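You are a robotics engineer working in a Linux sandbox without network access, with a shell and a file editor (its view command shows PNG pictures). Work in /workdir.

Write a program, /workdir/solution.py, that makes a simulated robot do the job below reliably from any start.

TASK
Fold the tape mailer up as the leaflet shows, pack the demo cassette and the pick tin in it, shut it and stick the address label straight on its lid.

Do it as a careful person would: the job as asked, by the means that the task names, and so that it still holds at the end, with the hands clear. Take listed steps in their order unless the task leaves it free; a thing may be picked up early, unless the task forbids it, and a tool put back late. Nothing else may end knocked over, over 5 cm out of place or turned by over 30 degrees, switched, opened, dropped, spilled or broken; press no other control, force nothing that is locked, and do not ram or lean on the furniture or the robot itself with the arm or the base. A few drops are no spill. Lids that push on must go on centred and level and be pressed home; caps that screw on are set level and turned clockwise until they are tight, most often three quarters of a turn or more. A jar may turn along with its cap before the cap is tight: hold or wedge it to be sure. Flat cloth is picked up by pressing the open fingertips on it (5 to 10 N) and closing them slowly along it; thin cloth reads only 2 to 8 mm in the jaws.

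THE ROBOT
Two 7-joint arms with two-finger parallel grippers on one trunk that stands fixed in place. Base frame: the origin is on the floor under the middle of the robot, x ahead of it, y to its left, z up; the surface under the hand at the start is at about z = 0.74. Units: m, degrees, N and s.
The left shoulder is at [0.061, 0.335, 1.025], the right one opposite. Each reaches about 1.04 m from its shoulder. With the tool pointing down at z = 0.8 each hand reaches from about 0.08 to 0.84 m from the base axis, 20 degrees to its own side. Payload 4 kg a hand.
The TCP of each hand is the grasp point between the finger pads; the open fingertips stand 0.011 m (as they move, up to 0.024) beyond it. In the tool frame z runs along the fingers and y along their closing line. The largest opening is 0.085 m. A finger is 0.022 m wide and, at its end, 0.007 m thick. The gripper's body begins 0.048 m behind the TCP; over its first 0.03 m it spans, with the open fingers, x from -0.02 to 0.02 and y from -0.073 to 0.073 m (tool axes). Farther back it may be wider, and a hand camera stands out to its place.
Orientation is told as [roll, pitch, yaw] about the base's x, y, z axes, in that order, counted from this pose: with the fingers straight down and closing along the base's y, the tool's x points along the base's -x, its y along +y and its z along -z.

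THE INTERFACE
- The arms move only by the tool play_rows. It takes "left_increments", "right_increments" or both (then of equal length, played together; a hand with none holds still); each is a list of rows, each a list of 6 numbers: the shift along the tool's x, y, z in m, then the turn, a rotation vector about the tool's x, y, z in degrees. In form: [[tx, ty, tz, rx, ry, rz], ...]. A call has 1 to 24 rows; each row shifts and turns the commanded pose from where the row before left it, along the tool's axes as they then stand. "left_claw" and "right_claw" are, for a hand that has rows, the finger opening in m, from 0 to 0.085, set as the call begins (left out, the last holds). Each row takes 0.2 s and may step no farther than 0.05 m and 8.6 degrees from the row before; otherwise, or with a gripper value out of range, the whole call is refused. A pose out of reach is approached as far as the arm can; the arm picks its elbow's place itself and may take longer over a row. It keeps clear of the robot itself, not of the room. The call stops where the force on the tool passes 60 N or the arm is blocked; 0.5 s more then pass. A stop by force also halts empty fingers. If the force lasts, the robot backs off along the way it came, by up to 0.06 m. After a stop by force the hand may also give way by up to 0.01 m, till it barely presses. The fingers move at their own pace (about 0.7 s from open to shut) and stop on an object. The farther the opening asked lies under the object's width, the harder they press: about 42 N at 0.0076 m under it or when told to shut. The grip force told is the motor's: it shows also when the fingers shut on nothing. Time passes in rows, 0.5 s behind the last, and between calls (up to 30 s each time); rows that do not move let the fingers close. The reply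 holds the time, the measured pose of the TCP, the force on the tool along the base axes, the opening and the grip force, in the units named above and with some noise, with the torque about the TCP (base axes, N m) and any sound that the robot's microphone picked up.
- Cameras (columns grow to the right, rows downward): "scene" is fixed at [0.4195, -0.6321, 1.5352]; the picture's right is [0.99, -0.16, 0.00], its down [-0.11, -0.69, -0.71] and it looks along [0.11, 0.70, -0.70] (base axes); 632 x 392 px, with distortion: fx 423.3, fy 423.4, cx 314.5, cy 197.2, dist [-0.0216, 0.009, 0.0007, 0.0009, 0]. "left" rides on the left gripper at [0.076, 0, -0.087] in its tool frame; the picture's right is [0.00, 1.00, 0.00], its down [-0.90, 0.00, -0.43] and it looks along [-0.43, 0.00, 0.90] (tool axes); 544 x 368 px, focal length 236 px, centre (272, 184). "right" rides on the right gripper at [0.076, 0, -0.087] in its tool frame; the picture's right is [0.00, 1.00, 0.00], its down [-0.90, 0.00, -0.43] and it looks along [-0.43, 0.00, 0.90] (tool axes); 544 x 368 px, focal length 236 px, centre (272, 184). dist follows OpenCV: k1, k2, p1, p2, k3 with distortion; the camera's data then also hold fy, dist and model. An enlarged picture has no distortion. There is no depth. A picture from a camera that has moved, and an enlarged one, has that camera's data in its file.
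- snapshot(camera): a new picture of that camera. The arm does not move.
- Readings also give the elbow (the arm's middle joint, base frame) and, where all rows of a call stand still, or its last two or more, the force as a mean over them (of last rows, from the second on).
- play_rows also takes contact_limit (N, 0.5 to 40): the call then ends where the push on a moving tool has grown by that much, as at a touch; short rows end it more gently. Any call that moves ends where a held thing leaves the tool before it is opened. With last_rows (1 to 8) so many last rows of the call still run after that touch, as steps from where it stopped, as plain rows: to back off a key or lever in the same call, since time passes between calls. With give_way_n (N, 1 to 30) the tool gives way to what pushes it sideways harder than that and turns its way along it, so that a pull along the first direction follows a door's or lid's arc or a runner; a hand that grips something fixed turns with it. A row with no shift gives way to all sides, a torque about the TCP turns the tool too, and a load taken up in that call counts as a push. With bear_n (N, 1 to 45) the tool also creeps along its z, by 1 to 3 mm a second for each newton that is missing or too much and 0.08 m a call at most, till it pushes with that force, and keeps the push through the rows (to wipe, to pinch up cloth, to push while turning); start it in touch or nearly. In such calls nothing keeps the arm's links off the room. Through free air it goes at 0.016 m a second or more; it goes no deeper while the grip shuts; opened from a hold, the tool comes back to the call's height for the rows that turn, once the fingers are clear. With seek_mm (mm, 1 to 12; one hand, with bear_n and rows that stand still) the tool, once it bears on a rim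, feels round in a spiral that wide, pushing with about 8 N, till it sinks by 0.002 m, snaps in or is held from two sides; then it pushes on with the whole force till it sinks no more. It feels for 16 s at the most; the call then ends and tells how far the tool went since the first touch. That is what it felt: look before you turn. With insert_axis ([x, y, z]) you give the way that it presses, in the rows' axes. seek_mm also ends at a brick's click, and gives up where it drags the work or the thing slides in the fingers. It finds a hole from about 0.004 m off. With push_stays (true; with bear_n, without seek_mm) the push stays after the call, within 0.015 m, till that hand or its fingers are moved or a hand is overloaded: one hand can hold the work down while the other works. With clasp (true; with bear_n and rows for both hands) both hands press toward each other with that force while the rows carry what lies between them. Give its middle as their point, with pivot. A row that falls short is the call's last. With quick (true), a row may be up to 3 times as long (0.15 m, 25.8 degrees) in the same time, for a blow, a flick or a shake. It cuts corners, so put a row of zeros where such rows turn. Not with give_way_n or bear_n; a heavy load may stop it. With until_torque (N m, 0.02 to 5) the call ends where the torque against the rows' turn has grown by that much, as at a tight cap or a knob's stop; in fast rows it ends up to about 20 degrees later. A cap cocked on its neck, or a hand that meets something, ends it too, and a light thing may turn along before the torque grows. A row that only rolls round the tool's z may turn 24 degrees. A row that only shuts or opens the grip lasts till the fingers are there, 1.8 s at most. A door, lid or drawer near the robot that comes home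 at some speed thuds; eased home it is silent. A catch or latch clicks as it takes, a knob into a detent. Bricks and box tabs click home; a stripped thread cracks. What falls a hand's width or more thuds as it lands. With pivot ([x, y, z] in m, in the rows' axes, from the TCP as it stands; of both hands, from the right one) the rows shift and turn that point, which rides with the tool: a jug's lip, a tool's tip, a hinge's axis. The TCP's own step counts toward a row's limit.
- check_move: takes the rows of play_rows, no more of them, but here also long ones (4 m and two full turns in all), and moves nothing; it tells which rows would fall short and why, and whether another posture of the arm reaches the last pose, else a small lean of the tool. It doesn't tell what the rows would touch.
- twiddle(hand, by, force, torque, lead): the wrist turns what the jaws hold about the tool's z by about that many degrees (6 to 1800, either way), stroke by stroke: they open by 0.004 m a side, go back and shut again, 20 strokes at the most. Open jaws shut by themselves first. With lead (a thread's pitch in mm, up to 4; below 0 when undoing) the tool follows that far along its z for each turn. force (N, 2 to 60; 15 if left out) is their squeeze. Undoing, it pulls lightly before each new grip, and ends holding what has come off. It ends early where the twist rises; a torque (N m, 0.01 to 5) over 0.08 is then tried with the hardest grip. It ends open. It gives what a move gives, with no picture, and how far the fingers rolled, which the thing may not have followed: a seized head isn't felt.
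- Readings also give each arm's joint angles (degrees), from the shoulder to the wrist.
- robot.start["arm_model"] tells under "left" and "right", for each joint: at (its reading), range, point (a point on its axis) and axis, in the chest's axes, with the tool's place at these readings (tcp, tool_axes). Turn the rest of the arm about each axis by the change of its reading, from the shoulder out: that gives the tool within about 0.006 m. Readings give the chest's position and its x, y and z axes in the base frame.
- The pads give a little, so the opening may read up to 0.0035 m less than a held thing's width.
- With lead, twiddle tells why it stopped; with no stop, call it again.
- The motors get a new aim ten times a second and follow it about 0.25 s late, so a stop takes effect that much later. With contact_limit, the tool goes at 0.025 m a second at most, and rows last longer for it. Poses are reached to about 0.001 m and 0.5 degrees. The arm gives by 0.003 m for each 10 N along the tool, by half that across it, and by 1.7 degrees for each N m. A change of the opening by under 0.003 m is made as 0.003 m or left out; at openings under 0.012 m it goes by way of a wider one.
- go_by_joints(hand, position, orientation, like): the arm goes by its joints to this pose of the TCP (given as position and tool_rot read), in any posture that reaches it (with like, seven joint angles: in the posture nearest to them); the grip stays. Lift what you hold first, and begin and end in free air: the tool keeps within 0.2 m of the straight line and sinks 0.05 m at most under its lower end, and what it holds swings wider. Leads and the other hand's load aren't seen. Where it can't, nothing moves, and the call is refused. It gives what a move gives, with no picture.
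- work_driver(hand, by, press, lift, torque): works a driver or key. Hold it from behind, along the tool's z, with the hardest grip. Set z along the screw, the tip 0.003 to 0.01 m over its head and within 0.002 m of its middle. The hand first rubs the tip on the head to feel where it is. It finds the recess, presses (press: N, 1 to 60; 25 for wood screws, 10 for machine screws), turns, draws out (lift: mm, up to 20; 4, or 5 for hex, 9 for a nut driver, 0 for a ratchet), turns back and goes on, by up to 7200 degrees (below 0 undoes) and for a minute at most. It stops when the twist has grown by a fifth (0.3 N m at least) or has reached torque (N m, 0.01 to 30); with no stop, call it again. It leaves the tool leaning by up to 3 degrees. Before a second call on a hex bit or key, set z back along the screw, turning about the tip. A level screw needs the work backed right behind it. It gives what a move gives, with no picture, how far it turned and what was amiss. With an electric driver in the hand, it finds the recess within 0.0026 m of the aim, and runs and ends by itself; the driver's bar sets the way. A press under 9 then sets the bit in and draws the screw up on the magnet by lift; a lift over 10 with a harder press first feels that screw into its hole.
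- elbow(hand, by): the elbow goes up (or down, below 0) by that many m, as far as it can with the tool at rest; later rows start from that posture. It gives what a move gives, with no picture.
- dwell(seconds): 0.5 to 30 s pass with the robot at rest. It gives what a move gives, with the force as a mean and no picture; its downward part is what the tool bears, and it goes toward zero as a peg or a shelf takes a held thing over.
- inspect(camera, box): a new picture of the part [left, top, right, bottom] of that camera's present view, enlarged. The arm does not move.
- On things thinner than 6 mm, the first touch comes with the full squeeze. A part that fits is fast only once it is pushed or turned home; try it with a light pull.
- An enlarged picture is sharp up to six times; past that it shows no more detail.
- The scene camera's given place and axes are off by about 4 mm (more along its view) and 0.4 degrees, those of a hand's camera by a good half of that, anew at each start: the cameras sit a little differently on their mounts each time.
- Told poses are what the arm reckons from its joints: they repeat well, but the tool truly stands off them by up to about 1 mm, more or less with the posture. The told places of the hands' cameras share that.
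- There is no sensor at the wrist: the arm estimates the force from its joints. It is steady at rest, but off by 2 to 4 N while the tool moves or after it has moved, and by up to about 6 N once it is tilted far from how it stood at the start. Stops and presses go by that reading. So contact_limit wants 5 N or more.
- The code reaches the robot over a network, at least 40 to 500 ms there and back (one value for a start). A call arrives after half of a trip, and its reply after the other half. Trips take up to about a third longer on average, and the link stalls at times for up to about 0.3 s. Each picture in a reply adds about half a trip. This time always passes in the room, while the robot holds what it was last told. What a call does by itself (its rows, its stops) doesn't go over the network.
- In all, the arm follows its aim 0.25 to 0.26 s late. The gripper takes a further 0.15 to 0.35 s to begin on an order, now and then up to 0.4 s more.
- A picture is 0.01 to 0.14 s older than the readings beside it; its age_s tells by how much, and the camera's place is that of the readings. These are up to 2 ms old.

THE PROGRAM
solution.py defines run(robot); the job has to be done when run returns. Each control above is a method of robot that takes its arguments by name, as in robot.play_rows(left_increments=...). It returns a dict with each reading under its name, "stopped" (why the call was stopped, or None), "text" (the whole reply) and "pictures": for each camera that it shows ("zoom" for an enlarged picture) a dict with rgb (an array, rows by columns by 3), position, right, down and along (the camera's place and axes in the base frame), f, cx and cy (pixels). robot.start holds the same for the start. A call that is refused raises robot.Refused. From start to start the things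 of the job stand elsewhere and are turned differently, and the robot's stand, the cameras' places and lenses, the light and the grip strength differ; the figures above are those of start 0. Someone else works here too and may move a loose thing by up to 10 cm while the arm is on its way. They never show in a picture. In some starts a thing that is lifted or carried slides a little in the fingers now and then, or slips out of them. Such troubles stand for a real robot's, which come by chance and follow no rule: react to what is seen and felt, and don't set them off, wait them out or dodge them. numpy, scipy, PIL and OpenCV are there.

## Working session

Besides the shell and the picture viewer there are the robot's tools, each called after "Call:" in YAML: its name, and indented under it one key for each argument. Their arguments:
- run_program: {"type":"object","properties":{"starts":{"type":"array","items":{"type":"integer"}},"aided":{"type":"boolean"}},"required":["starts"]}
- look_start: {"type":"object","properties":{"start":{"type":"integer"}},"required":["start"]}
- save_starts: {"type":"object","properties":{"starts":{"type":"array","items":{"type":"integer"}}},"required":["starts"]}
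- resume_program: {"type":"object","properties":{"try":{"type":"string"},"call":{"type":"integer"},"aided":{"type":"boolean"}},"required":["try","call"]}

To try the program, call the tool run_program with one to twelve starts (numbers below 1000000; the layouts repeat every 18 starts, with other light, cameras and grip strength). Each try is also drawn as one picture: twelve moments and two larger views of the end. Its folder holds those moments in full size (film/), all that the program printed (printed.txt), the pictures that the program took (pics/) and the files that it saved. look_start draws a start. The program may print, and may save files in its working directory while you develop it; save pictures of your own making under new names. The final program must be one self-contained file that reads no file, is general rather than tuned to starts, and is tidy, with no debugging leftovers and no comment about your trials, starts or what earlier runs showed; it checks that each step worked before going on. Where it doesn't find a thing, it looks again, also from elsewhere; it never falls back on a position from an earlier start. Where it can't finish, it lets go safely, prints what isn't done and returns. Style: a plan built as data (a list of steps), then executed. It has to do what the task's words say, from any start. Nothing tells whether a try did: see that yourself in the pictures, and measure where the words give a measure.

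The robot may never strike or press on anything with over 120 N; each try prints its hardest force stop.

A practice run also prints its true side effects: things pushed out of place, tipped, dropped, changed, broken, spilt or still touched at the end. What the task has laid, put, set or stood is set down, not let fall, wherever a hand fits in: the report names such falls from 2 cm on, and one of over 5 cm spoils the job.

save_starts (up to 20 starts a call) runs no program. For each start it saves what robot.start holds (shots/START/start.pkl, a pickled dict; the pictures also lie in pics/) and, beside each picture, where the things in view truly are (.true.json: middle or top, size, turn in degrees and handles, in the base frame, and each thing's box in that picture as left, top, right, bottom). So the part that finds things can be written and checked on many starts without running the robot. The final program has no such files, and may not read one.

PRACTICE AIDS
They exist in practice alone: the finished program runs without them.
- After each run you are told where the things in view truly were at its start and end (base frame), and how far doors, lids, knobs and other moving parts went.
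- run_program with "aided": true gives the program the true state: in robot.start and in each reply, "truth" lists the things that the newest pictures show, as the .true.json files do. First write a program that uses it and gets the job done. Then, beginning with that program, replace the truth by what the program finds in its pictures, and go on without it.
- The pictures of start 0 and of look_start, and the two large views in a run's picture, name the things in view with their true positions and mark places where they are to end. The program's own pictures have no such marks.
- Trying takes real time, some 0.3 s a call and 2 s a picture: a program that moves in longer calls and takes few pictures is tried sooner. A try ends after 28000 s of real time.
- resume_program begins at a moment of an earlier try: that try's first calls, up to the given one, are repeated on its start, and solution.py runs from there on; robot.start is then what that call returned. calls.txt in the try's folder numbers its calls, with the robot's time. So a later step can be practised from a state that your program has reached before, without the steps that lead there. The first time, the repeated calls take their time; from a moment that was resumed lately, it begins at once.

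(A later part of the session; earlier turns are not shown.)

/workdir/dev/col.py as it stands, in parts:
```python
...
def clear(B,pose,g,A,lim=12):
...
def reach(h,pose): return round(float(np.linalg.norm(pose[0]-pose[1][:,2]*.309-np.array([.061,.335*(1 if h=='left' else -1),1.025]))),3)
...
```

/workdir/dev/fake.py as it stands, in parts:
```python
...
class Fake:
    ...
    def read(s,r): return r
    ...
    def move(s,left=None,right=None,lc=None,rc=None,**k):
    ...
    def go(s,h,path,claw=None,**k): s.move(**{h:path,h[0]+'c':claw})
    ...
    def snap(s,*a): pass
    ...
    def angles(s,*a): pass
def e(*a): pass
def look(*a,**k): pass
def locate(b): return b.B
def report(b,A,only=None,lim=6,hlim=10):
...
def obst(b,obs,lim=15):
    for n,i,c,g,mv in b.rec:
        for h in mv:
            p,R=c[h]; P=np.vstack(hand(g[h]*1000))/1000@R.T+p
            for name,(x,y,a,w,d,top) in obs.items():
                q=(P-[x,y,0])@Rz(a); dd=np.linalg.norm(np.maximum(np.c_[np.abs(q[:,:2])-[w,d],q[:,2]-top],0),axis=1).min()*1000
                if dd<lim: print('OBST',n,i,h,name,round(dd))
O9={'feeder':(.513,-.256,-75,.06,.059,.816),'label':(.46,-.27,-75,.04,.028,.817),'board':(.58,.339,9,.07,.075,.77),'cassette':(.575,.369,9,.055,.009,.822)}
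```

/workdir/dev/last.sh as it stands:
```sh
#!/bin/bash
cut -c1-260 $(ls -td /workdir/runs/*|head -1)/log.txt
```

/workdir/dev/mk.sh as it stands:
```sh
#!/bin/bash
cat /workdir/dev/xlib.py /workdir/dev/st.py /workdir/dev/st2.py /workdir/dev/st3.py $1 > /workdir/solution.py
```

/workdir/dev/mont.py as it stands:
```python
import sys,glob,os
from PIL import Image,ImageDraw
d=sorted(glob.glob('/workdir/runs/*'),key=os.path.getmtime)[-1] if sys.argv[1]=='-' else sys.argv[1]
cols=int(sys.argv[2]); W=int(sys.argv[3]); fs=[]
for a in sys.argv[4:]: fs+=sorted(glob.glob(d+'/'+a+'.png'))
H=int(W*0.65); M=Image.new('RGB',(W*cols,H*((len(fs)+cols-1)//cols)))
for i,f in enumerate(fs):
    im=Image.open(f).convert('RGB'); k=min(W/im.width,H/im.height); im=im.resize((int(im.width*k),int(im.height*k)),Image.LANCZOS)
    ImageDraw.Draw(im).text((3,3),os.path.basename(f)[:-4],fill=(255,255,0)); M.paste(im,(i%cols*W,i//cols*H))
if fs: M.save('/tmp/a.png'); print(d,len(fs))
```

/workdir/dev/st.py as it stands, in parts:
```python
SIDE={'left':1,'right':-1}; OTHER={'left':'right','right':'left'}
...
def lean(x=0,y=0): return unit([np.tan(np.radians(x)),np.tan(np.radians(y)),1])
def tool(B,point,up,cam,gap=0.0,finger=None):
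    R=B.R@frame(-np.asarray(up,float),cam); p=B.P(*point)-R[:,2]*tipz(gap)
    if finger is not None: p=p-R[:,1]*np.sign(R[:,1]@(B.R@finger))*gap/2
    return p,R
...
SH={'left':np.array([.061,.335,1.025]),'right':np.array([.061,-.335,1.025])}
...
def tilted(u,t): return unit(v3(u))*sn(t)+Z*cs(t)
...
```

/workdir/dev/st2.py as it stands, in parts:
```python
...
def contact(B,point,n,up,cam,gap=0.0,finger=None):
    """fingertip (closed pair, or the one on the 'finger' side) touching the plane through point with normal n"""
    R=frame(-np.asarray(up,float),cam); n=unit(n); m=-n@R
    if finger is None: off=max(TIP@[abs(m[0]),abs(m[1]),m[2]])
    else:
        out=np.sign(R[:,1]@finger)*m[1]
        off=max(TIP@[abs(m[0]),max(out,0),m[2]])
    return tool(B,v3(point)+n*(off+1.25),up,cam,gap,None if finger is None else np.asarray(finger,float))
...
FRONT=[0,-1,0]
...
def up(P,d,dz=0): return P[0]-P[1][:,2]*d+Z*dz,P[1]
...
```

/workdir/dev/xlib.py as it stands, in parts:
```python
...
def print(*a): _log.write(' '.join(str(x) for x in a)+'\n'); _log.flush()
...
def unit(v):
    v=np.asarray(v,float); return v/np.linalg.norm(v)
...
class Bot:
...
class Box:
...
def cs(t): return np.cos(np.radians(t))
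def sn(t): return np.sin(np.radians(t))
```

View /tmp/a.png

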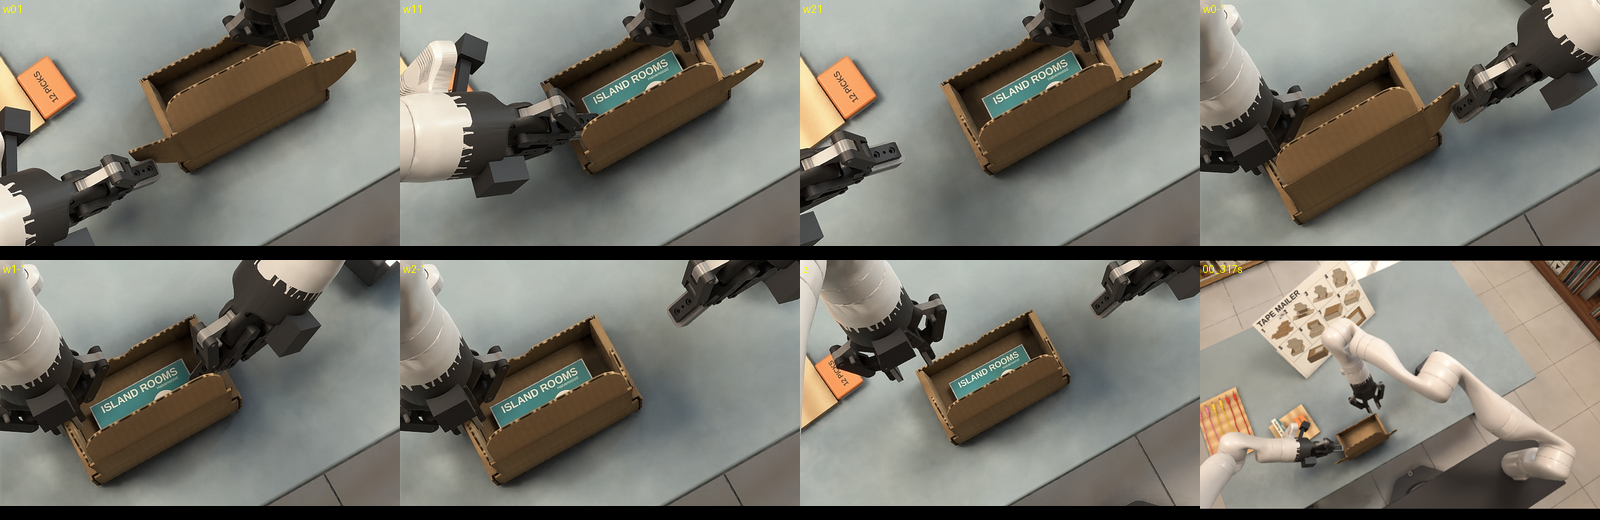

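```bash
cd /workdir/dev
cat >> st3.py <<'EOF'
def lidpt(lam,tau,r=None,d=None,x=0):
    """point and outer normal on the tuck (r from its hinge) or on the lid (d from the tuck's hinge)"""
    L=np.array([0,-sn(lam),cs(lam)]); H=np.array([x,49.6,56.2]); a=lam+tau
    if r is None: return H+L*(95-d),np.array([0,cs(lam),sn(lam)])
    return H+L*95+np.array([0,-sn(a),cs(a)])*r,np.array([0,cs(a),sn(a)])
def edge_hold(b,h,y=0):
    s=SIDE[h]; B=b.B; u=np.array([s,0,0.]); g=.03
    def P(z):
        p,R=tool(B,(s*81.5,y,55.5+z),tilted(u,55),FRONT,g,-u); d=SH[h]-p; d[2]=0
        return p+unit(d)*.00035*max(0,-z),R
    b.go(h,[up(P(10),.05,.02),P(8)],claw=g,v=.045); b.go(h,P(-11),v=.006); b.keep={h:P(-11)}; e(b,h,'edge')
    return [P(8),up(P(10),.05,.02)]
def shut(b,h,tau=112):
    s=SIDE[h]; B=b.B; cam=[s,0,0]; g=.037; f=np.array([0,-1.,0]); LK=lambda n:(look(b,n,(0,10,90),.13),b.snap(OTHER[h],n+'h'),b.angles(n))
    T=lambda lam,tau,r,t:contact(B,*lidpt(lam,tau,r),tilted(f,t),cam,g,f)
    D=lambda lam,d,t:contact(B,*lidpt(lam,0,d=d),tilted(f,t),cam,g,-f)
    a0=T(-3,5,41,-25)
    b.go(h,[up(a0,0,.05),a0],claw=g,v=.04)
    b.go(h,[T(l,a,r,t) for l,a,r,t in((0,20,41,-26),(2,35,39,-28),(3,50,37,-30),(3,65,35,-32))],v=.015); LK('a')
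    b.go(h,[T(l,a,r,t) for l,a,r,t in((2,80,33,-33),(1,95,32,-34),(0,tau,31,-34))],v=.015); e(b,h,'tuck'); LK('b')
    b.go(h,[T(l,tau,31,l-34) for l in(8,16,24,32)],v=.015); LK('c')
    b.go(h,[T(l,tau,31,l-34) for l in(40,48,55)],v=.015); e(b,h,'55'); LK('d')
    b.go(h,[T(l,tau,31,l-34) for l in(61,67)],v=.015); e(b,h,'67'); LK('e')
    b.go(h,[D(68,29,15),D(70,27,-5),D(76,24,-18),D(84,21,-20),D(92,20,-20)],v=.015); e(b,h,'92'); LK('f')
    b.go(h,up(D(92,20,-20),.0,.05),v=.015); LK('g')
EOF
cat > e45.py <<'EOF'
def run(robot):
    b=Bot(robot); B=locate(b)
    b.move(left=[tool(B,(170,-20,150),lean(40,-10),FRONT)],right=[tool(B,(-130,40,240),lean(-10,10),[-1,-1,0])],v=.045)
    L=edge_hold(b,'left'); B=locate(b); shut(b,'right'); b.go('left',L); look(b,'z',(0,0,50),.13)
EOF
cat > c4.py <<'EOF'
exec(open('/workdir/dev/fake.py').read())
B=Box((.45,.06),90); s=1
A={'front':89,'back':89,'lid':0,'tuck':18,'fear+':90,'bear+':90,'out+':90,'top+':80,'in+':100,'fear-':90,'bear-':90,'out-':90,'top-':80,'in-':100,'wing+':86,'wing-':86}
b=Fake(B,{'left':tool(B,(170,-20,150),lean(40,-10),FRONT),'right':tool(B,(-130,40,240),lean(-10,10),[-1,-1,0])})
L=edge_hold(b,'left'); shut(b,'right')
report(b,A,only=['front','back','top+','top-'],lim=8); obst(b,O9); print([reach('right',r[2]['right']) for r in b.rec][::3])
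for n,i,c,g,mv in b.rec:
    if n==3: print(clear(B,c['right'],g['right'],A,12))
EOF
python3 c4.py; ./mk.sh e45.py
```

```text
1 1 {'l': {'f:top+': 5}}
2 0 {'l': {'f:top+': 0}}
8 1 {'r': {'f:front': 4}}
[0.454, 0.454, 0.452, 0.497, 0.479, 0.462, 0.446, 0.536, 0.638, 0.716, 0.522, 0.52]
{}
{}
{}
{}
{}
{}
{}
```

Call:
resume_program:
  try: "061_start9"
  call: 271
  aided: true

```text
start 9: the program ran to its end; ended at 442 s after 30 calls; force stops 0; side effects: post box lid is still touched; post box flap is still touched; picture: runs/062_start9/film.png
truly, at the start (base frame, m): tape mailer middle [0.494, 0.085, 0.741], turned 153.0 degrees; demo cassette middle [0.575, 0.369, 0.786], turned 9.0 degrees; tape mailer inside top [0.492, 0.082, 0.743], turned 153.0 degrees; pick tin middle [0.587, 0.3, 0.76], turned 9.0 degrees; address label middle [0.46, -0.27, 0.816], turned -75.0 degrees; order board middle [0.58, 0.339, 0.751], turned 9.0 degrees; tape mailer right front ear middle [0.438, 0.198, 0.741], turned to -0.0 degrees (shut 90.0, open 0.0); tape mailer front wall middle [0.529, 0.153, 0.741], turned to 0.0 degrees (shut 90.0, open 0.0); tape mailer lid middle [0.426, -0.05, 0.741], turned to -0.0 degrees (shut 90.0, open 0.0); tape mailer left lid wing middle [0.507, -0.091, 0.741], turned to 0.0 degrees (shut 90.0, open 0.0); tape mailer tuck flap middle [0.393, -0.113, 0.741], turned to -0.0 degrees (shut 90.0, open 0.0); tape mailer left front ear middle [0.618, 0.107, 0.741], turned to -0.0 degrees (shut 90.0, open 0.0); label feeder middle [0.513, -0.256, 0.777], turned -75.0 degrees; tape mailer back wall middle [0.46, 0.017, 0.741], turned to -0.0 degrees (shut 90.0, open 0.0); tape mailer right outer wall middle [0.395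, 0.136, 0.741], turned to -0.0 degrees (shut 90.0, open 0.0); tape mailer left back ear middle [0.55, -0.027, 0.741], turned to 0.0 degrees (shut 90.0, open 0.0)
truly, at the end (base frame, m): tape mailer middle [0.448, 0.06, 0.741], turned 90.0 degrees; demo cassette middle [0.438, 0.062, 0.751], turned 91.0 degrees; pick tin middle [0.556, 0.237, 0.749], turned 9.0 degrees; address label middle [0.46, -0.27, 0.816], turned -75.0 degrees; tape mailer tuck flap middle [0.502, 0.061, 0.856], turned to 17.1 degrees (shut 90.0, open 0.0); tape mailer lid middle [0.44, 0.06, 0.823], turned to 55.2 degrees (shut 90.0, open 0.0); tape mailer right wall top middle [0.448, 0.141, 0.797], turned to 76.6 degrees (shut 90.0, open 0.0); tape mailer right lid wing middle [0.451, 0.133, 0.806], turned to 87.9 degrees (shut 90.0, open 0.0); tape mailer left lid wing middle [0.452, -0.012, 0.806], turned to 87.9 degrees (shut 90.0, open 0.0); tape mailer front wall middle [0.498, 0.061, 0.769], turned to 89.7 degrees (shut 90.0, open 0.0); tape mailer right outer wall middle [0.448, 0.144, 0.769], turned to 89.6 degrees (shut 90.0, open 0.0); tape mailer right inner wall middle [0.448, 0.137, 0.771], turned to 102.4 degrees (shut 90.0, open 0.0); tape mailer left wall top middle [0.449, -0.02, 0.797], turned to 78.3 degrees (shut 90.0, open 0.0); tape mailer left inner wall middle [0.449, -0.016, 0.771], turned to 100.8 degrees (shut 90.0, open 0.0); tape mailer back wall middle [0.4, 0.06, 0.769], turned to 91.2 degrees (shut 90.0, open 0.0); tape mailer left outer wall middle [0.449, -0.023, 0.769], turned to 89.6 degrees (shut 90.0, open 0.0)
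truly, parts that move: tape mailer right front ear turns from 90 (shut) to 0 (open) degrees: -0 at the start, -0 to -0 on the way, -0 at the end; tape mailer front wall turns from 90 (shut) to 0 (open) degrees: 0 at the start, 0 to 89.7 on the way, 89.7 at the end; tape mailer lid turns from 90 (shut) to 0 (open) degrees: -0 at the start, -2.2 to 87.1 on the way, 55.2 at the end; tape mailer left lid wing turns from 90 (shut) to 0 (open) degrees: 0 at the start, 0 to 151.5 on the way, 87.9 at the end; tape mailer tuck flap turns from 90 (shut) to 0 (open) degrees: -0 at the start, -0 to 33.9 on the way, 17.1 at the end; tape mailer left front ear turns from 90 (shut) to 0 (open) degrees: -0 at the start, -0 to -0 on the way, -0 at the end; tape mailer back wall turns from 90 (shut) to 0 (open) degrees: -0 at the start, -0 to 91.4 on the way, 91.2 at the end; tape mailer right outer wall turns from 90 (shut) to 0 (open) degrees: -0 at the start, -0 to 90.4 on the way, 89.6 at the end
```

```bash
cd /workdir/dev; cat > last2.sh <<'EOF'
#!/bin/bash
/workdir/dev/last.sh | sed -E 's/[+-](backear|frontear|inner|outer|walltop)=[0-9-]+ ?//g'
EOF
chmod +x last2.sh; ./last2.sh; python3 mont.py - 4 400 a ah b bh c ch d dh e eh f fh
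```

```text
loc back=90 front=90 -lidwing=87 +lidwing=86 tuckflap=18 [0.449, 0.06, 0.741] 90.0
   edge left err [-1.5 -1.9 10.8] F [ 1.1 -3.9 22. ] gap 33.6 t=418 
loc back=90 front=90 -lidwing=87 +lidwing=86 tuckflap=18 [0.449, 0.06, 0.741] 90.0
a back=91 front=90 -lidwing=87 lid=11 +lidwing=86 tuckflap=34 [0.449, 0.06, 0.741] 90.0
a back=91 front=90 -lidwing=87 lid=11 +lidwing=86 tuckflap=34 [0.449, 0.06, 0.741] 90.0
   tuck right err [-0.7  1.3  0.2] F [-0.4  1.   3.1] gap 36.8 t=426 
b back=91 front=90 -lidwing=87 lid=19 +lidwing=86 tuckflap=24 [0.449, 0.06, 0.741] 90.0
b back=91 front=90 -lidwing=87 lid=19 +lidwing=86 tuckflap=24 [0.449, 0.06, 0.741] 90.0
c back=91 front=90 -lidwing=88 lid=52 +lidwing=88 tuckflap=24 [0.449, 0.06, 0.741] 90.0
c back=91 front=90 -lidwing=88 lid=52 +lidwing=88 tuckflap=24 [0.449, 0.06, 0.741] 90.0
   55 right err [-0.8  1.1  1.3] F [-2.4 -0.2  2. ] gap 36.8 t=430 
d back=91 front=90 -lidwing=88 lid=75 +lidwing=88 tuckflap=24 [0.449, 0.06, 0.741] 90.0
d back=91 front=90 -lidwing=88 lid=75 +lidwing=88 tuckflap=24 [0.449, 0.06, 0.741] 90.0
   67 right err [-0.4  0.3  1.3] F [-0.3 -0.1  2.4] gap 36.8 t=432 
e back=91 front=90 -lidwing=89 lid=87 +lidwing=88 tuckflap=21 [0.449, 0.06, 0.741] 90.0
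e back=91 front=90 -lidwing=89 lid=87 +lidwing=88 tuckflap=21 [0.449, 0.06, 0.741] 90.0
   92 right err [-0.4  1.9  4.5] F [-1.7  2.9  9.7] gap 37.2 t=436 
f back=91 front=90 -lidwing=89 lid=87 +lidwing=88 tuckflap=17 [0.448, 0.06, 0.741] 90.0
f back=91 front=90 -lidwing=89 lid=87 +lidwing=88 tuckflap=17 [0.448, 0.06, 0.741] 90.0
g back=91 front=90 -lidwing=88 lid=55 +lidwing=88 tuckflap=16 [0.448, 0.06, 0.741] 90.0
g back=91 front=90 -lidwing=88 lid=55 +lidwing=88 tuckflap=17 [0.448, 0.06, 0.741] 90.0
z back=91 front=90 -lidwing=88 lid=55 +lidwing=88 tuckflap=17 [0.448, 0.06, 0.741] 90.0
/workdir/runs/062_start9 12
```

View /tmp/a.png

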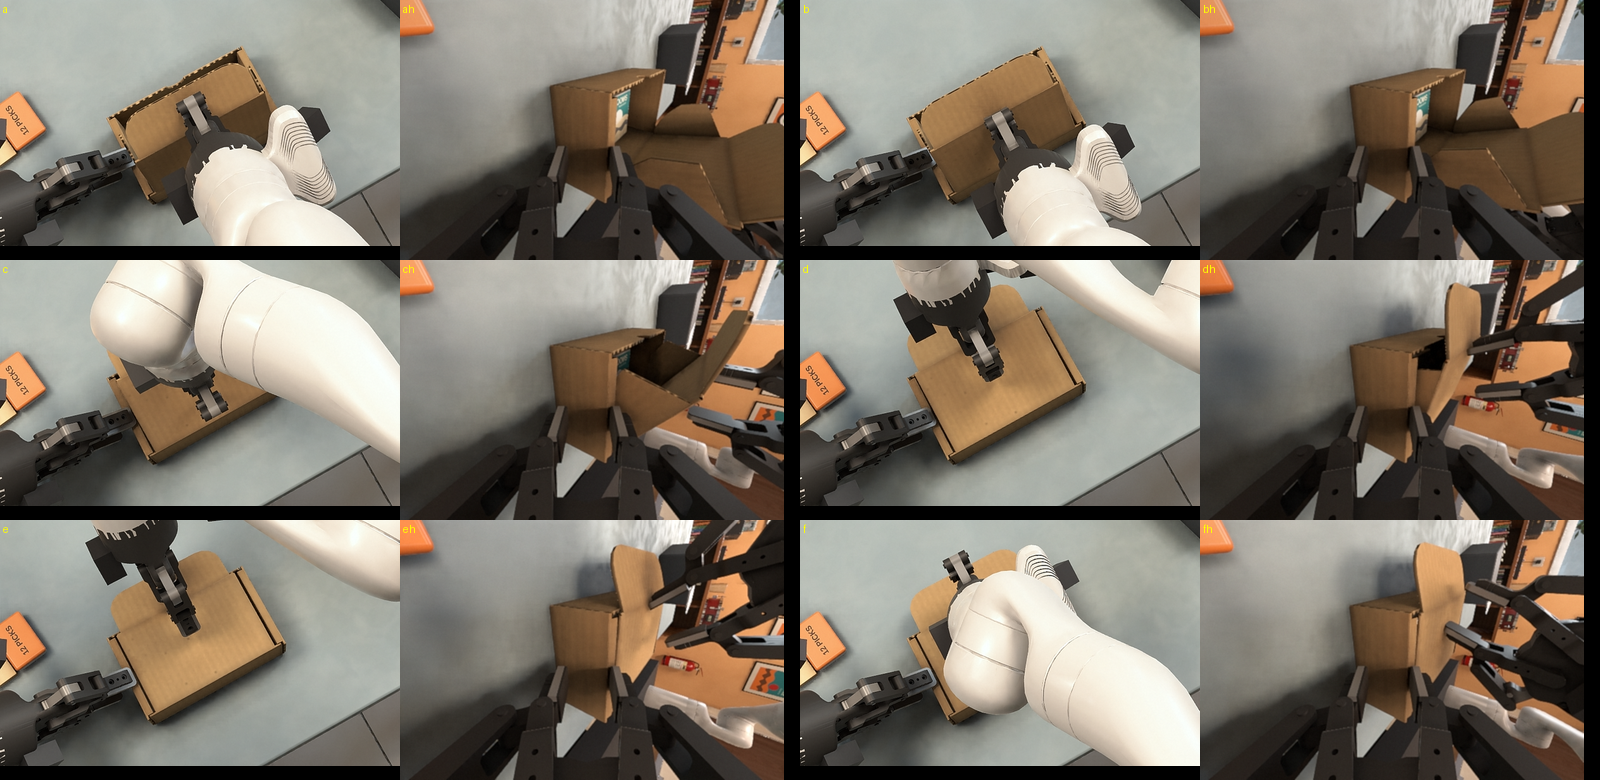

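```bash
cd /workdir/dev
cat >> st3.py <<'EOF'
def shut(b,h,x=0):
    s=SIDE[h]; B=b.B; cam=[s,0,0]; g=.064; f=np.array([0,-1.,0]); LK=lambda n:(b.snap(OTHER[h],n+'h'),look(b,n,(0,10,90),.13))
    D=lambda lam,d,t:contact(B,*lidpt(lam,0,d=d,x=x),tilted(f,t),cam,g,-f)
    def cage(lam,tau,depth,push=1.2,r=48.6):
        E=lidpt(lam,tau,r,x=x)[0]; H,n=lidpt(lam,0,d=95); best=None
        for t in np.arange(-30,50,.5):
            a=tilted(f,t); c=np.array([0,cs(t),sn(t)]); F=E-a*depth-c*push; G=F+c*g*1000
            d=min((G-H)@n,(G+c*6.5-H)@n)-1.25
            if d>0: break
        print('cage',lam,tau,t,np.round(F))
        return tool(B,F,a,cam,g,f)
    a0=D(-6,16,-28)
    b.go(h,[up(a0,.075),up(a0,.04),a0],claw=g,v=.04)
    b.go(h,[D(l,d,t) for l,d,t in((4,16,-26),(15,15,-23),(28,14,-19),(40,12,-15),(52,11,-8),(63,10,0))],v=.02); LK('a')
    b.go(h,[cage(l,a,d,p) for l,a,d,p in((63,20,12,0),(63,30,12,0),(62,45,12,0))],v=.008); LK('b')
    b.go(h,[cage(l,a,d,p) for l,a,d,p in((60,58,12,0),(57,72,11,.5),(54,85,10,1))],v=.012); LK('c')
    b.go(h,[cage(l,a,d,p) for l,a,d,p in((52,98,8,1.2),(51,114,6,1.2))],v=.012); e(b,h,'in'); LK('d')
    b.go(h,[cage(l,a,0,1.2,r) for l,a,r in((56,113,48),(62,111,39),(69,108,28))],v=.012); e(b,h,'69'); LK('e')
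    b.go(h,[D(70,52,0),D(73,38,-10),D(80,28,-14),D(92,24,-14)],v=.015); e(b,h,'92'); LK('f')
    b.go(h,up(D(92,24,-14),.0,.06),v=.015); LK('g')
EOF
cat > c4.py <<'EOF'
exec(open('/workdir/dev/fake.py').read())
B=Box((.45,.06),90); s=1
A={'front':89,'back':89,'lid':0,'tuck':18,'fear+':90,'bear+':90,'out+':90,'top+':80,'in+':100,'fear-':90,'bear-':90,'out-':90,'top-':80,'in-':100,'wing+':86,'wing-':86}
b=Fake(B,{'left':tool(B,(170,-20,150),lean(40,-10),FRONT),'right':tool(B,(-130,40,240),lean(-10,10),[-1,-1,0])})
L=edge_hold(b,'left'); shut(b,'right')
report(b,A,only=['front','back','top+','top-'],lim=8); obst(b,O9); print([reach('right',r[2]['right']) for r in b.rec][::3])
last={}
for n,i,c,g,mv in b.rec:
    last[n,i]=c['right'],g['right']
    if n==3: print(clear(B,c['right'],g['right'],A,12))
for i,l in enumerate((4,15,28,40,52,63)): print(l,clear(B,*last[4,i],{**A,'lid':l},12))
for (n,i),(l,t) in {(5,0):(63,20),(5,2):(62,45),(6,2):(54,85),(7,1):(51,114),(8,2):(69,108),(9,0):(70,104),(9,1):(73,100),(9,3):(92,90)}.items(): print(l,t,clear(B,*last[n,i],{**A,'lid':l,'tuck':t},8))
EOF
python3 c4.py; ./mk.sh e45.py
```

```text
cage 63 20 0.0 [  0. -83.  93.]
cage 63 30 7.0 [  0. -82.  85.]
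cage 62 45 16.0 [  0. -77.  75.]
cage 60 58 21.5 [  0. -71.  70.]
cage 57 72 24.5 [  0. -64.  67.]
cage 54 85 24.5 [  0. -56.  66.]
cage 52 98 21.0 [  0. -48.  65.]
cage 51 114 13.0 [  0. -37.  63.]
cage 56 113 12.5 [  0. -39.  62.]
cage 62 111 9.0 [  0. -40.  62.]
cage 69 108 5.5 [  0. -42.  62.]
1 1 {'l': {'f:top+': 5}}
2 0 {'l': {'f:top+': 0}}
7 0 {'r': {'f:front': 6}}
7 1 {'r': {'f:front': 7}}
8 0 {'r': {'f:front': 4}}
8 1 {'r': {'f:front': 4}}
8 2 {'r': {'f:front': 4}}
[0.454, 0.454, 0.444, 0.483, 0.483, 0.544, 0.607, 0.685, 0.663, 0.607, 0.552, 0.551]
{}
{}
{}
{}
{}
{}
{'f:lid': 7, 'H:tuck': 6}
4 {'f:lid': 0, 'f:tuck': 6}
15 {'f:lid': 0, 'f:tuck': 7, 'H:tuck': 6}
28 {'f:lid': 0, 'f:tuck': 8, 'H:tuck': 7}
40 {'f:lid': 0, 'f:tuck': 7}
52 {'f:lid': 0, 'f:tuck': 7}
63 {'f:lid': 0, 'f:tuck': 7}
63 20 {'f:lid': 0, 'f:tuck': 0}
62 45 {'f:lid': 0, 'f:tuck': 0}
54 85 {'f:lid': 0, 'f:tuck': 1}
51 114 {'f:front': 7, 'f:lid': 0, 'f:tuck': 1}
69 108 {'f:front': 4, 'f:lid': 0, 'f:tuck': 1}
70 104 {'f:lid': 0}
73 100 {'f:lid': 0}
92 90 {'f:lid': 0}
```

Call:
resume_program:
  try: "061_start9"
  call: 271
  aided: true

```text
start 9: the program ran to its end; ended at 441 s after 30 calls; force stops 0; side effects: none; picture: runs/063_start9/film.png
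truly, at the start (base frame, m): tape mailer middle [0.494, 0.085, 0.741], turned 153.0 degrees; demo cassette middle [0.575, 0.369, 0.786], turned 9.0 degrees; tape mailer inside top [0.492, 0.082, 0.743], turned 153.0 degrees; pick tin middle [0.587, 0.3, 0.76], turned 9.0 degrees; address label middle [0.46, -0.27, 0.816], turned -75.0 degrees; order board middle [0.58, 0.339, 0.751], turned 9.0 degrees; tape mailer right front ear middle [0.438, 0.198, 0.741], turned to -0.0 degrees (shut 90.0, open 0.0); tape mailer front wall middle [0.529, 0.153, 0.741], turned to 0.0 degrees (shut 90.0, open 0.0); tape mailer lid middle [0.426, -0.05, 0.741], turned to -0.0 degrees (shut 90.0, open 0.0); tape mailer left lid wing middle [0.507, -0.091, 0.741], turned to 0.0 degrees (shut 90.0, open 0.0); tape mailer tuck flap middle [0.393, -0.113, 0.741], turned to -0.0 degrees (shut 90.0, open 0.0); tape mailer left front ear middle [0.618, 0.107, 0.741], turned to -0.0 degrees (shut 90.0, open 0.0); label feeder middle [0.513, -0.256, 0.777], turned -75.0 degrees; tape mailer back wall middle [0.46, 0.017, 0.741], turned to -0.0 degrees (shut 90.0, open 0.0); tape mailer right outer wall middle [0.395, 0.136, 0.741], turned to -0.0 degrees (shut 90.0, open 0.0); tape mailer left back ear middle [0.55, -0.027, 0.741], turned to 0.0 degrees (shut 90.0, open 0.0)
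truly, at the end (base frame, m): tape mailer middle [0.443, 0.06, 0.741], turned 87.0 degrees; demo cassette middle [0.432, 0.062, 0.751], turned 87.0 degrees; pick tin middle [0.556, 0.237, 0.749], turned 9.0 degrees; address label middle [0.46, -0.27, 0.816], turned -75.0 degrees; tape mailer tuck flap middle [0.48, 0.058, 0.876], turned to -28.8 degrees (shut 90.0, open 0.0); tape mailer lid middle [0.433, 0.06, 0.825], turned to 51.8 degrees (shut 90.0, open 0.0); tape mailer right lid wing middle [0.449, 0.132, 0.809], turned to 87.8 degrees (shut 90.0, open 0.0); tape mailer right wall top middle [0.447, 0.14, 0.797], turned to 76.3 degrees (shut 90.0, open 0.0); tape mailer right outer wall middle [0.447, 0.143, 0.769], turned to 89.6 degrees (shut 90.0, open 0.0); tape mailer right inner wall middle [0.447, 0.136, 0.771], turned to 102.7 degrees (shut 90.0, open 0.0); tape mailer front wall middle [0.492, 0.057, 0.769], turned to 89.6 degrees (shut 90.0, open 0.0); tape mailer left lid wing middle [0.441, -0.013, 0.809], turned to 87.8 degrees (shut 90.0, open 0.0); tape mailer left wall top middle [0.439, -0.02, 0.797], turned to 77.1 degrees (shut 90.0, open 0.0); tape mailer left inner wall middle [0.439, -0.017, 0.771], turned to 102.0 degrees (shut 90.0, open 0.0); tape mailer left outer wall middle [0.439, -0.024, 0.769], turned to 89.6 degrees (shut 90.0, open 0.0); tape mailer back wall middle [0.395, 0.062, 0.769], turned to 91.1 degrees (shut 90.0, open 0.0)
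truly, parts that move: tape mailer right front ear turns from 90 (shut) to 0 (open) degrees: -0 at the start, -0 to 90 on the way, 89.4 at the end; tape mailer front wall turns from 90 (shut) to 0 (open) degrees: 0 at the start, 0 to 89.6 on the way, 89.6 at the end; tape mailer lid turns from 90 (shut) to 0 (open) degrees: -0 at the start, -1.4 to 88.3 on the way, 51.8 at the end; tape mailer left lid wing turns from 90 (shut) to 0 (open) degrees: 0 at the start, 0 to 88.8 on the way, 87.8 at the end; tape mailer tuck flap turns from 90 (shut) to 0 (open) degrees: -0 at the start, -68.6 to 23.1 on the way, -28.8 at the end; tape mailer left front ear turns from 90 (shut) to 0 (open) degrees: -0 at the start, -0 to -0 on the way, -0 at the end; tape mailer back wall turns from 90 (shut) to 0 (open) degrees: -0 at the start, -0 to 91.4 on the way, 91.1 at the end; tape mailer right outer wall turns from 90 (shut) to 0 (open) degrees: -0 at the start, -0 to 90.4 on the way, 89.6 at the end
```

```bash
cd /workdir/dev; ./last2.sh | grep -v cage; python3 mont.py - 3 530 ah bh ch a b c
```

```text
loc back=90 front=90 -lidwing=87 +lidwing=86 tuckflap=18 [0.449, 0.06, 0.741] 90.0
   edge left err [-1.5 -1.9 10.8] F [ 1.1 -3.9 22. ] gap 33.6 t=418 
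loc back=90 front=90 -lidwing=87 +lidwing=86 tuckflap=18 [0.449, 0.06, 0.741] 90.0
a back=91 front=90 -lidwing=88 lid=60 +lidwing=88 tuckflap=18 [0.449, 0.06, 0.741] 90.0
b front=90 -lidwing=88 lid=59 +lidwing=88 tuckflap=20 [0.449, 0.06, 0.741] 90.0
c front=90 -lidwing=88 lid=51 +lidwing=88 tuckflap=23 [0.449, 0.06, 0.741] 90.0
   in right err [-3.4 -9.9  9.7] F [ -3.6 -15.1  13.2] gap 70.0 t=431 
d back=86 front=90 -lidwing=88 lid=78 +lidwing=88 tuckflap=-54 [0.44, 0.059, 0.742] 87.0
   69 right err [-1.1 -1.2  1.7] F [-1.  -4.2  3.8] gap 64.8 t=433 
e back=88 front=90 -lidwing=88 lid=76 +lidwing=88 tuckflap=-69 [0.44, 0.059, 0.741] 87.0
   92 right err [0.2 1.1 2.7] F [0.4 1.4 4.3] gap 65.2 t=436 
f front=90 -lidwing=89 lid=88 +lidwing=88 tuckflap=-36 [0.441, 0.059, 0.741] 88.0
g back=91 front=90 -lidwing=88 lid=52 +lidwing=88 tuckflap=-29 [0.442, 0.059, 0.741] 88.0
z front=90 -lidwing=88 lid=52 +lidwing=88 tuckflap=-29 [0.443, 0.06, 0.741] 87.0
/workdir/runs/063_start9 6
```

View /tmp/a.png

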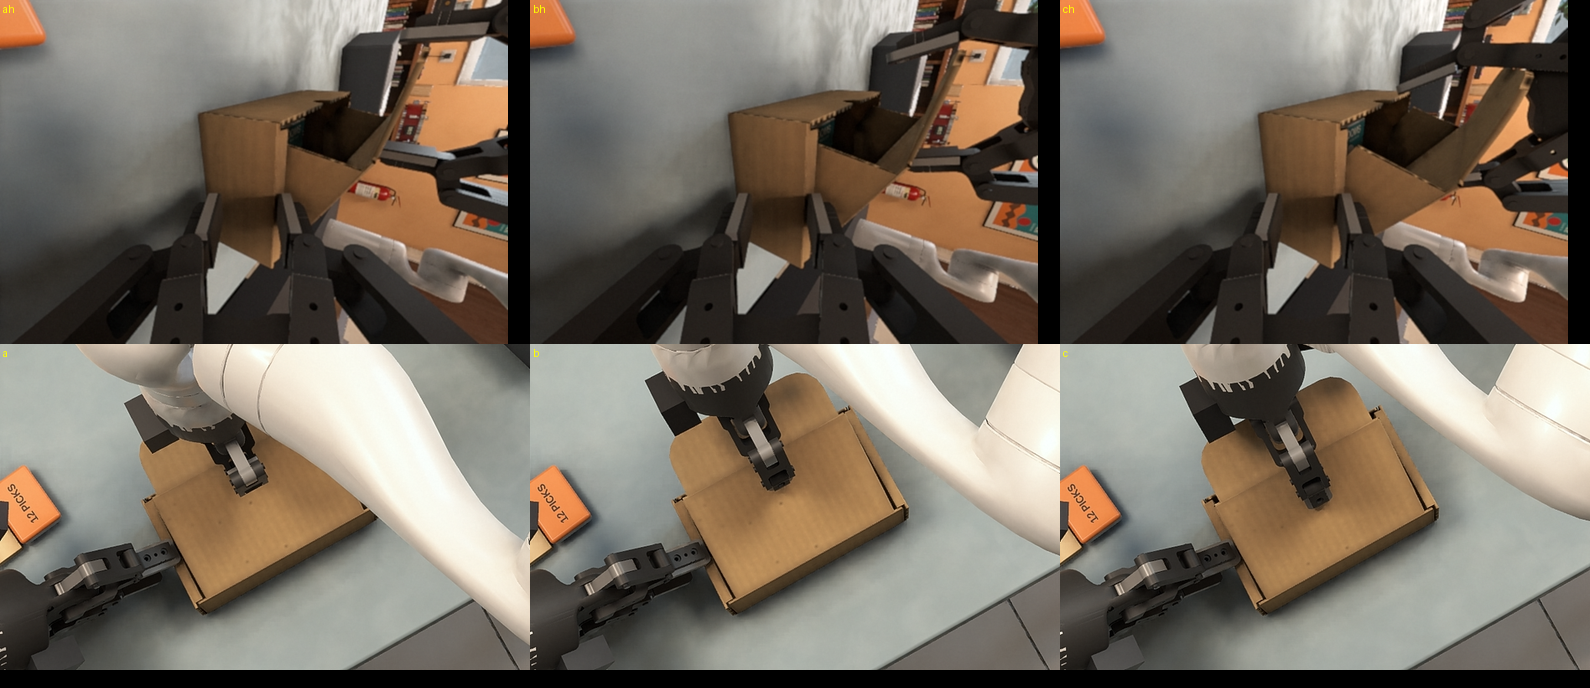

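```bash
cd /workdir/dev
cat >> st3.py <<'EOF'
def lidpt(lam,tau,r=None,d=None,x=0):
    L=np.array([0,-sn(lam),cs(lam)]); H=np.array([x,48.4,56.6]); a=lam+tau
    if r is None: return H+L*(95-d),np.array([0,cs(lam),sn(lam)])
    return H+L*95+np.array([0,-sn(a),cs(a)])*r,np.array([0,cs(a),sn(a)])
def shut(b,h):
    s=SIDE[h]; B=b.B; cam=[s,0,0]; g=.06; x=-s*22; f=np.array([0,-1.,0]); LK=lambda n:(b.snap(OTHER[h],n+'h'),look(b,n,(0,10,90),.13))
    D=lambda lam,d,t:contact(B,*lidpt(lam,0,d=d,x=x),tilted(f,t),cam,g,-f)
    T=lambda lam,tau,t,r=33:contact(B,*lidpt(lam,tau,r,x=x),tilted(f,t),cam,g,f)
    def cage(lam,tau,room=0,r=33):
        E,m=lidpt(lam,tau,r,x=x); H,n=lidpt(lam,0,d=95); F=E+m*1.25
        for t in np.arange(-30,50,.5):
            c=np.array([0,cs(t),sn(t)]); G=F+c*g*1000
            if min((G-H)@n,(G+c*6.5-H)@n)-1.25>room: break
        print('cage',lam,tau,t,np.round(F))
        return T(lam,tau,t,r)
    a0=T(-3,5,-25)
    b.go(h,[up(a0,0,.05),a0],claw=g,v=.04)
    b.go(h,[T(l,a,t) for l,a,t in((4,26,-25),(15,28,-24),(30,26,-20),(45,25,-14),(60,25,-6),(74,25,3),(87,26,13))],v=.02); LK('a')
    b.go(h,[cage(l,a,3) for l,a in((87,40),(85,55),(83,68),(80,79))],v=.012); e(b,h,'wrap'); LK('b')
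    b.go(h,[cage(l,a,2) for l,a in((74,85),(66,91),(58,97))],v=.012); LK('c')
    b.go(h,[cage(l,a,1) for l,a in((53,104),(52,115))],v=.012); e(b,h,'in'); LK('d')
    b.go(h,[cage(l,a,-1) for l,a in((59,114),(67,111))],v=.012); e(b,h,'67'); LK('e')
    b.go(h,[D(70,48,0),D(74,36,-10),D(81,28,-14),D(92,24,-14)],v=.015); e(b,h,'92'); LK('f')
    b.go(h,up(D(92,24,-14),.0,.06),v=.015); LK('g')
EOF
cat > c4.py <<'EOF'
exec(open('/workdir/dev/fake.py').read())
B=Box((.45,.06),90); s=1
A={'front':89,'back':91,'lid':0,'tuck':18,'fear+':90,'bear+':90,'out+':90,'top+':80,'in+':100,'fear-':90,'bear-':90,'out-':90,'top-':80,'in-':100,'wing+':86,'wing-':86}
b=Fake(B,{'left':tool(B,(170,-20,150),lean(40,-10),FRONT),'right':tool(B,(-130,40,240),lean(-10,10),[-1,-1,0])})
L=edge_hold(b,'left'); shut(b,'right')
report(b,A,only=['front','back','top+','top-'],lim=8); obst(b,O9); print([reach('right',r[2]['right']) for r in b.rec][::3])
last={}
for n,i,c,g,mv in b.rec:
    last[n,i]=c['right'],g['right']
    if n==3: print(clear(B,c['right'],g['right'],A,12))
for i,l in enumerate((4,15,30,45,60,74,87)): print(l,clear(B,*last[4,i],{**A,'lid':l-1,'tuck':26},12))
EOF
python3 c4.py; ./mk.sh e45.py
```

```text
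cage 87 40 21.5 [ 22. -74.  43.]
cage 85 55 26.0 [ 22. -68.  40.]
cage 83 68 28.0 [ 22. -63.  40.]
cage 80 79 27.5 [ 22. -58.  43.]
cage 74 85 21.0 [ 22. -56.  52.]
cage 66 91 13.5 [ 22. -52.  65.]
cage 58 97 5.5 [ 22. -47.  78.]
cage 53 104 -1.5 [ 22. -42.  84.]
cage 52 115 -4.5 [ 22. -35.  83.]
cage 59 114 0.5 [ 22. -38.  73.]
cage 67 111 9.0 [ 22. -41.  61.]
1 1 {'l': {'f:top+': 5}}
2 0 {'l': {'f:top+': 0}}
5 3 {'r': {'f:front': 7}}
6 0 {'r': {'f:front': 5}}
6 1 {'r': {'f:front': 8}}
8 1 {'r': {'f:front': 3}}
[0.454, 0.454, 0.45, 0.483, 0.483, 0.528, 0.627, 0.712, 0.683, 0.586, 0.624, 0.559, 0.574]
{}
{}
{}
{}
{}
{}
{}
{}
4 {'f:tuck': 1}
15 {'f:tuck': 0}
30 {'f:tuck': 1}
45 {'f:tuck': 1}
60 {'f:lid': 11, 'f:tuck': 1}
74 {'f:lid': 6, 'f:tuck': 1}
87 {'f:lid': 2, 'f:tuck': 0}
```

Call:
resume_program:
  try: "061_start9"
  call: 271
  aided: true

```text
start 9: the program ran to its end; ended at 442 s after 30 calls; force stops 0; side effects: none; picture: runs/064_start9/film.png
truly, at the start (base frame, m): tape mailer middle [0.494, 0.085, 0.741], turned 153.0 degrees; demo cassette middle [0.575, 0.369, 0.786], turned 9.0 degrees; tape mailer inside top [0.492, 0.082, 0.743], turned 153.0 degrees; pick tin middle [0.587, 0.3, 0.76], turned 9.0 degrees; address label middle [0.46, -0.27, 0.816], turned -75.0 degrees; order board middle [0.58, 0.339, 0.751], turned 9.0 degrees; tape mailer right front ear middle [0.438, 0.198, 0.741], turned to -0.0 degrees (shut 90.0, open 0.0); tape mailer front wall middle [0.529, 0.153, 0.741], turned to 0.0 degrees (shut 90.0, open 0.0); tape mailer lid middle [0.426, -0.05, 0.741], turned to -0.0 degrees (shut 90.0, open 0.0); tape mailer left lid wing middle [0.507, -0.091, 0.741], turned to 0.0 degrees (shut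 90.0, open 0.0); tape mailer tuck flap middle [0.393, -0.113, 0.741], turned to -0.0 degrees (shut 90.0, open 0.0); tape mailer left front ear middle [0.618, 0.107, 0.741], turned to -0.0 degrees (shut 90.0, open 0.0); label feeder middle [0.513, -0.256, 0.777], turned -75.0 degrees; tape mailer back wall middle [0.46, 0.017, 0.741], turned to -0.0 degrees (shut 90.0, open 0.0); tape mailer right outer wall middle [0.395, 0.136, 0.741], turned to -0.0 degrees (shut 90.0, open 0.0); tape mailer left back ear middle [0.55, -0.027, 0.741], turned to 0.0 degrees (shut 90.0, open 0.0)
truly, at the end (base frame, m): tape mailer middle [0.446, 0.06, 0.741], turned 89.0 degrees; demo cassette middle [0.435, 0.061, 0.751], turned 90.0 degrees; pick tin middle [0.556, 0.237, 0.749], turned 9.0 degrees; address label middle [0.46, -0.27, 0.816], turned -75.0 degrees; tape mailer tuck flap middle [0.499, 0.06, 0.857], turned to 19.2 degrees (shut 90.0, open 0.0); tape mailer lid middle [0.437, 0.06, 0.824], turned to 53.9 degrees (shut 90.0, open 0.0); tape mailer right lid wing middle [0.449, 0.133, 0.808], turned to 87.9 degrees (shut 90.0, open 0.0); tape mailer right wall top middle [0.447, 0.14, 0.797], turned to 77.4 degrees (shut 90.0, open 0.0); tape mailer right outer wall middle [0.447, 0.144, 0.769], turned to 89.6 degrees (shut 90.0, open 0.0); tape mailer right inner wall middle [0.447, 0.136, 0.771], turned to 101.6 degrees (shut 90.0, open 0.0); tape mailer front wall middle [0.495, 0.06, 0.769], turned to 90.5 degrees (shut 90.0, open 0.0); tape mailer left lid wing middle [0.448, -0.013, 0.808], turned to 87.9 degrees (shut 90.0, open 0.0); tape mailer left wall top middle [0.445, -0.02, 0.797], turned to 78.0 degrees (shut 90.0, open 0.0); tape mailer back wall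 middle [0.397, 0.061, 0.769], turned to 91.0 degrees (shut 90.0, open 0.0); tape mailer left inner wall middle [0.445, -0.016, 0.771], turned to 101.1 degrees (shut 90.0, open 0.0); tape mailer left outer wall middle [0.445, -0.023, 0.769], turned to 89.6 degrees (shut 90.0, open 0.0)
truly, parts that move: tape mailer right front ear turns from 90 (shut) to 0 (open) degrees: -0 at the start, -0 to 90 on the way, 89.4 at the end; tape mailer front wall turns from 90 (shut) to 0 (open) degrees: 0 at the start, 0 to 91.1 on the way, 90.5 at the end; tape mailer lid turns from 90 (shut) to 0 (open) degrees: -0 at the start, -1.4 to 87.1 on the way, 53.9 at the end; tape mailer left lid wing turns from 90 (shut) to 0 (open) degrees: 0 at the start, 0 to 88.8 on the way, 87.9 at the end; tape mailer tuck flap turns from 90 (shut) to 0 (open) degrees: -0 at the start, -0 to 57.9 on the way, 19.2 at the end; tape mailer left front ear turns from 90 (shut) to 0 (open) degrees: -0 at the start, -0 to -0 on the way, -0 at the end; tape mailer back wall turns from 90 (shut) to 0 (open) degrees: -0 at the start, -0 to 91.4 on the way, 91 at the end; tape mailer right outer wall turns from 90 (shut) to 0 (open) degrees: -0 at the start, -0 to 90.4 on the way, 89.6 at the end
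```

```bash
cd /workdir/dev; ./last2.sh | grep -v cage; python3 mont.py - 3 530 ah bh ch dh b c
```

```text
loc back=90 front=90 -lidwing=87 +lidwing=86 tuckflap=18 [0.449, 0.06, 0.741] 90.0
   edge left err [-1.5 -1.9 10.8] F [ 1.1 -3.9 22. ] gap 33.6 t=418 
loc back=90 front=90 -lidwing=87 +lidwing=86 tuckflap=18 [0.449, 0.06, 0.741] 90.0
a back=91 front=90 -lidwing=89 lid=83 +lidwing=88 tuckflap=33 [0.449, 0.06, 0.741] 90.0
   wrap right err [-1.6 -2.1  0.1] F [-0.3 -6.1 -1.7] gap 61.2 t=427 
b back=89 front=91 -lidwing=89 lid=85 +lidwing=88 tuckflap=58 [0.447, 0.06, 0.741] 90.0
c back=90 front=91 -lidwing=88 lid=77 +lidwing=88 tuckflap=26 [0.446, 0.06, 0.741] 89.0
   in right err [-0.6  0.8  0.2] F [-0.6 -0.6 -0.6] gap 60.1 t=431 
d back=90 front=91 -lidwing=88 lid=74 +lidwing=88 tuckflap=24 [0.446, 0.06, 0.741] 89.0
   67 right err [-1.1  0.6  0.8] F [-0.9 -0.5  1.9] gap 60.3 t=434 
e back=91 front=91 -lidwing=89 lid=87 +lidwing=88 tuckflap=24 [0.446, 0.06, 0.741] 89.0
   92 right err [-0.3  1.1  3.5] F [-2.1  1.5  6.6] gap 60.8 t=436 
f back=91 front=90 -lidwing=89 lid=87 +lidwing=88 tuckflap=19 [0.446, 0.06, 0.741] 89.0
g back=91 front=90 -lidwing=88 lid=54 +lidwing=88 tuckflap=19 [0.446, 0.06, 0.741] 89.0
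z back=91 front=90 -lidwing=88 lid=54 +lidwing=88 tuckflap=19 [0.446, 0.06, 0.741] 89.0
/workdir/runs/064_start9 6
```

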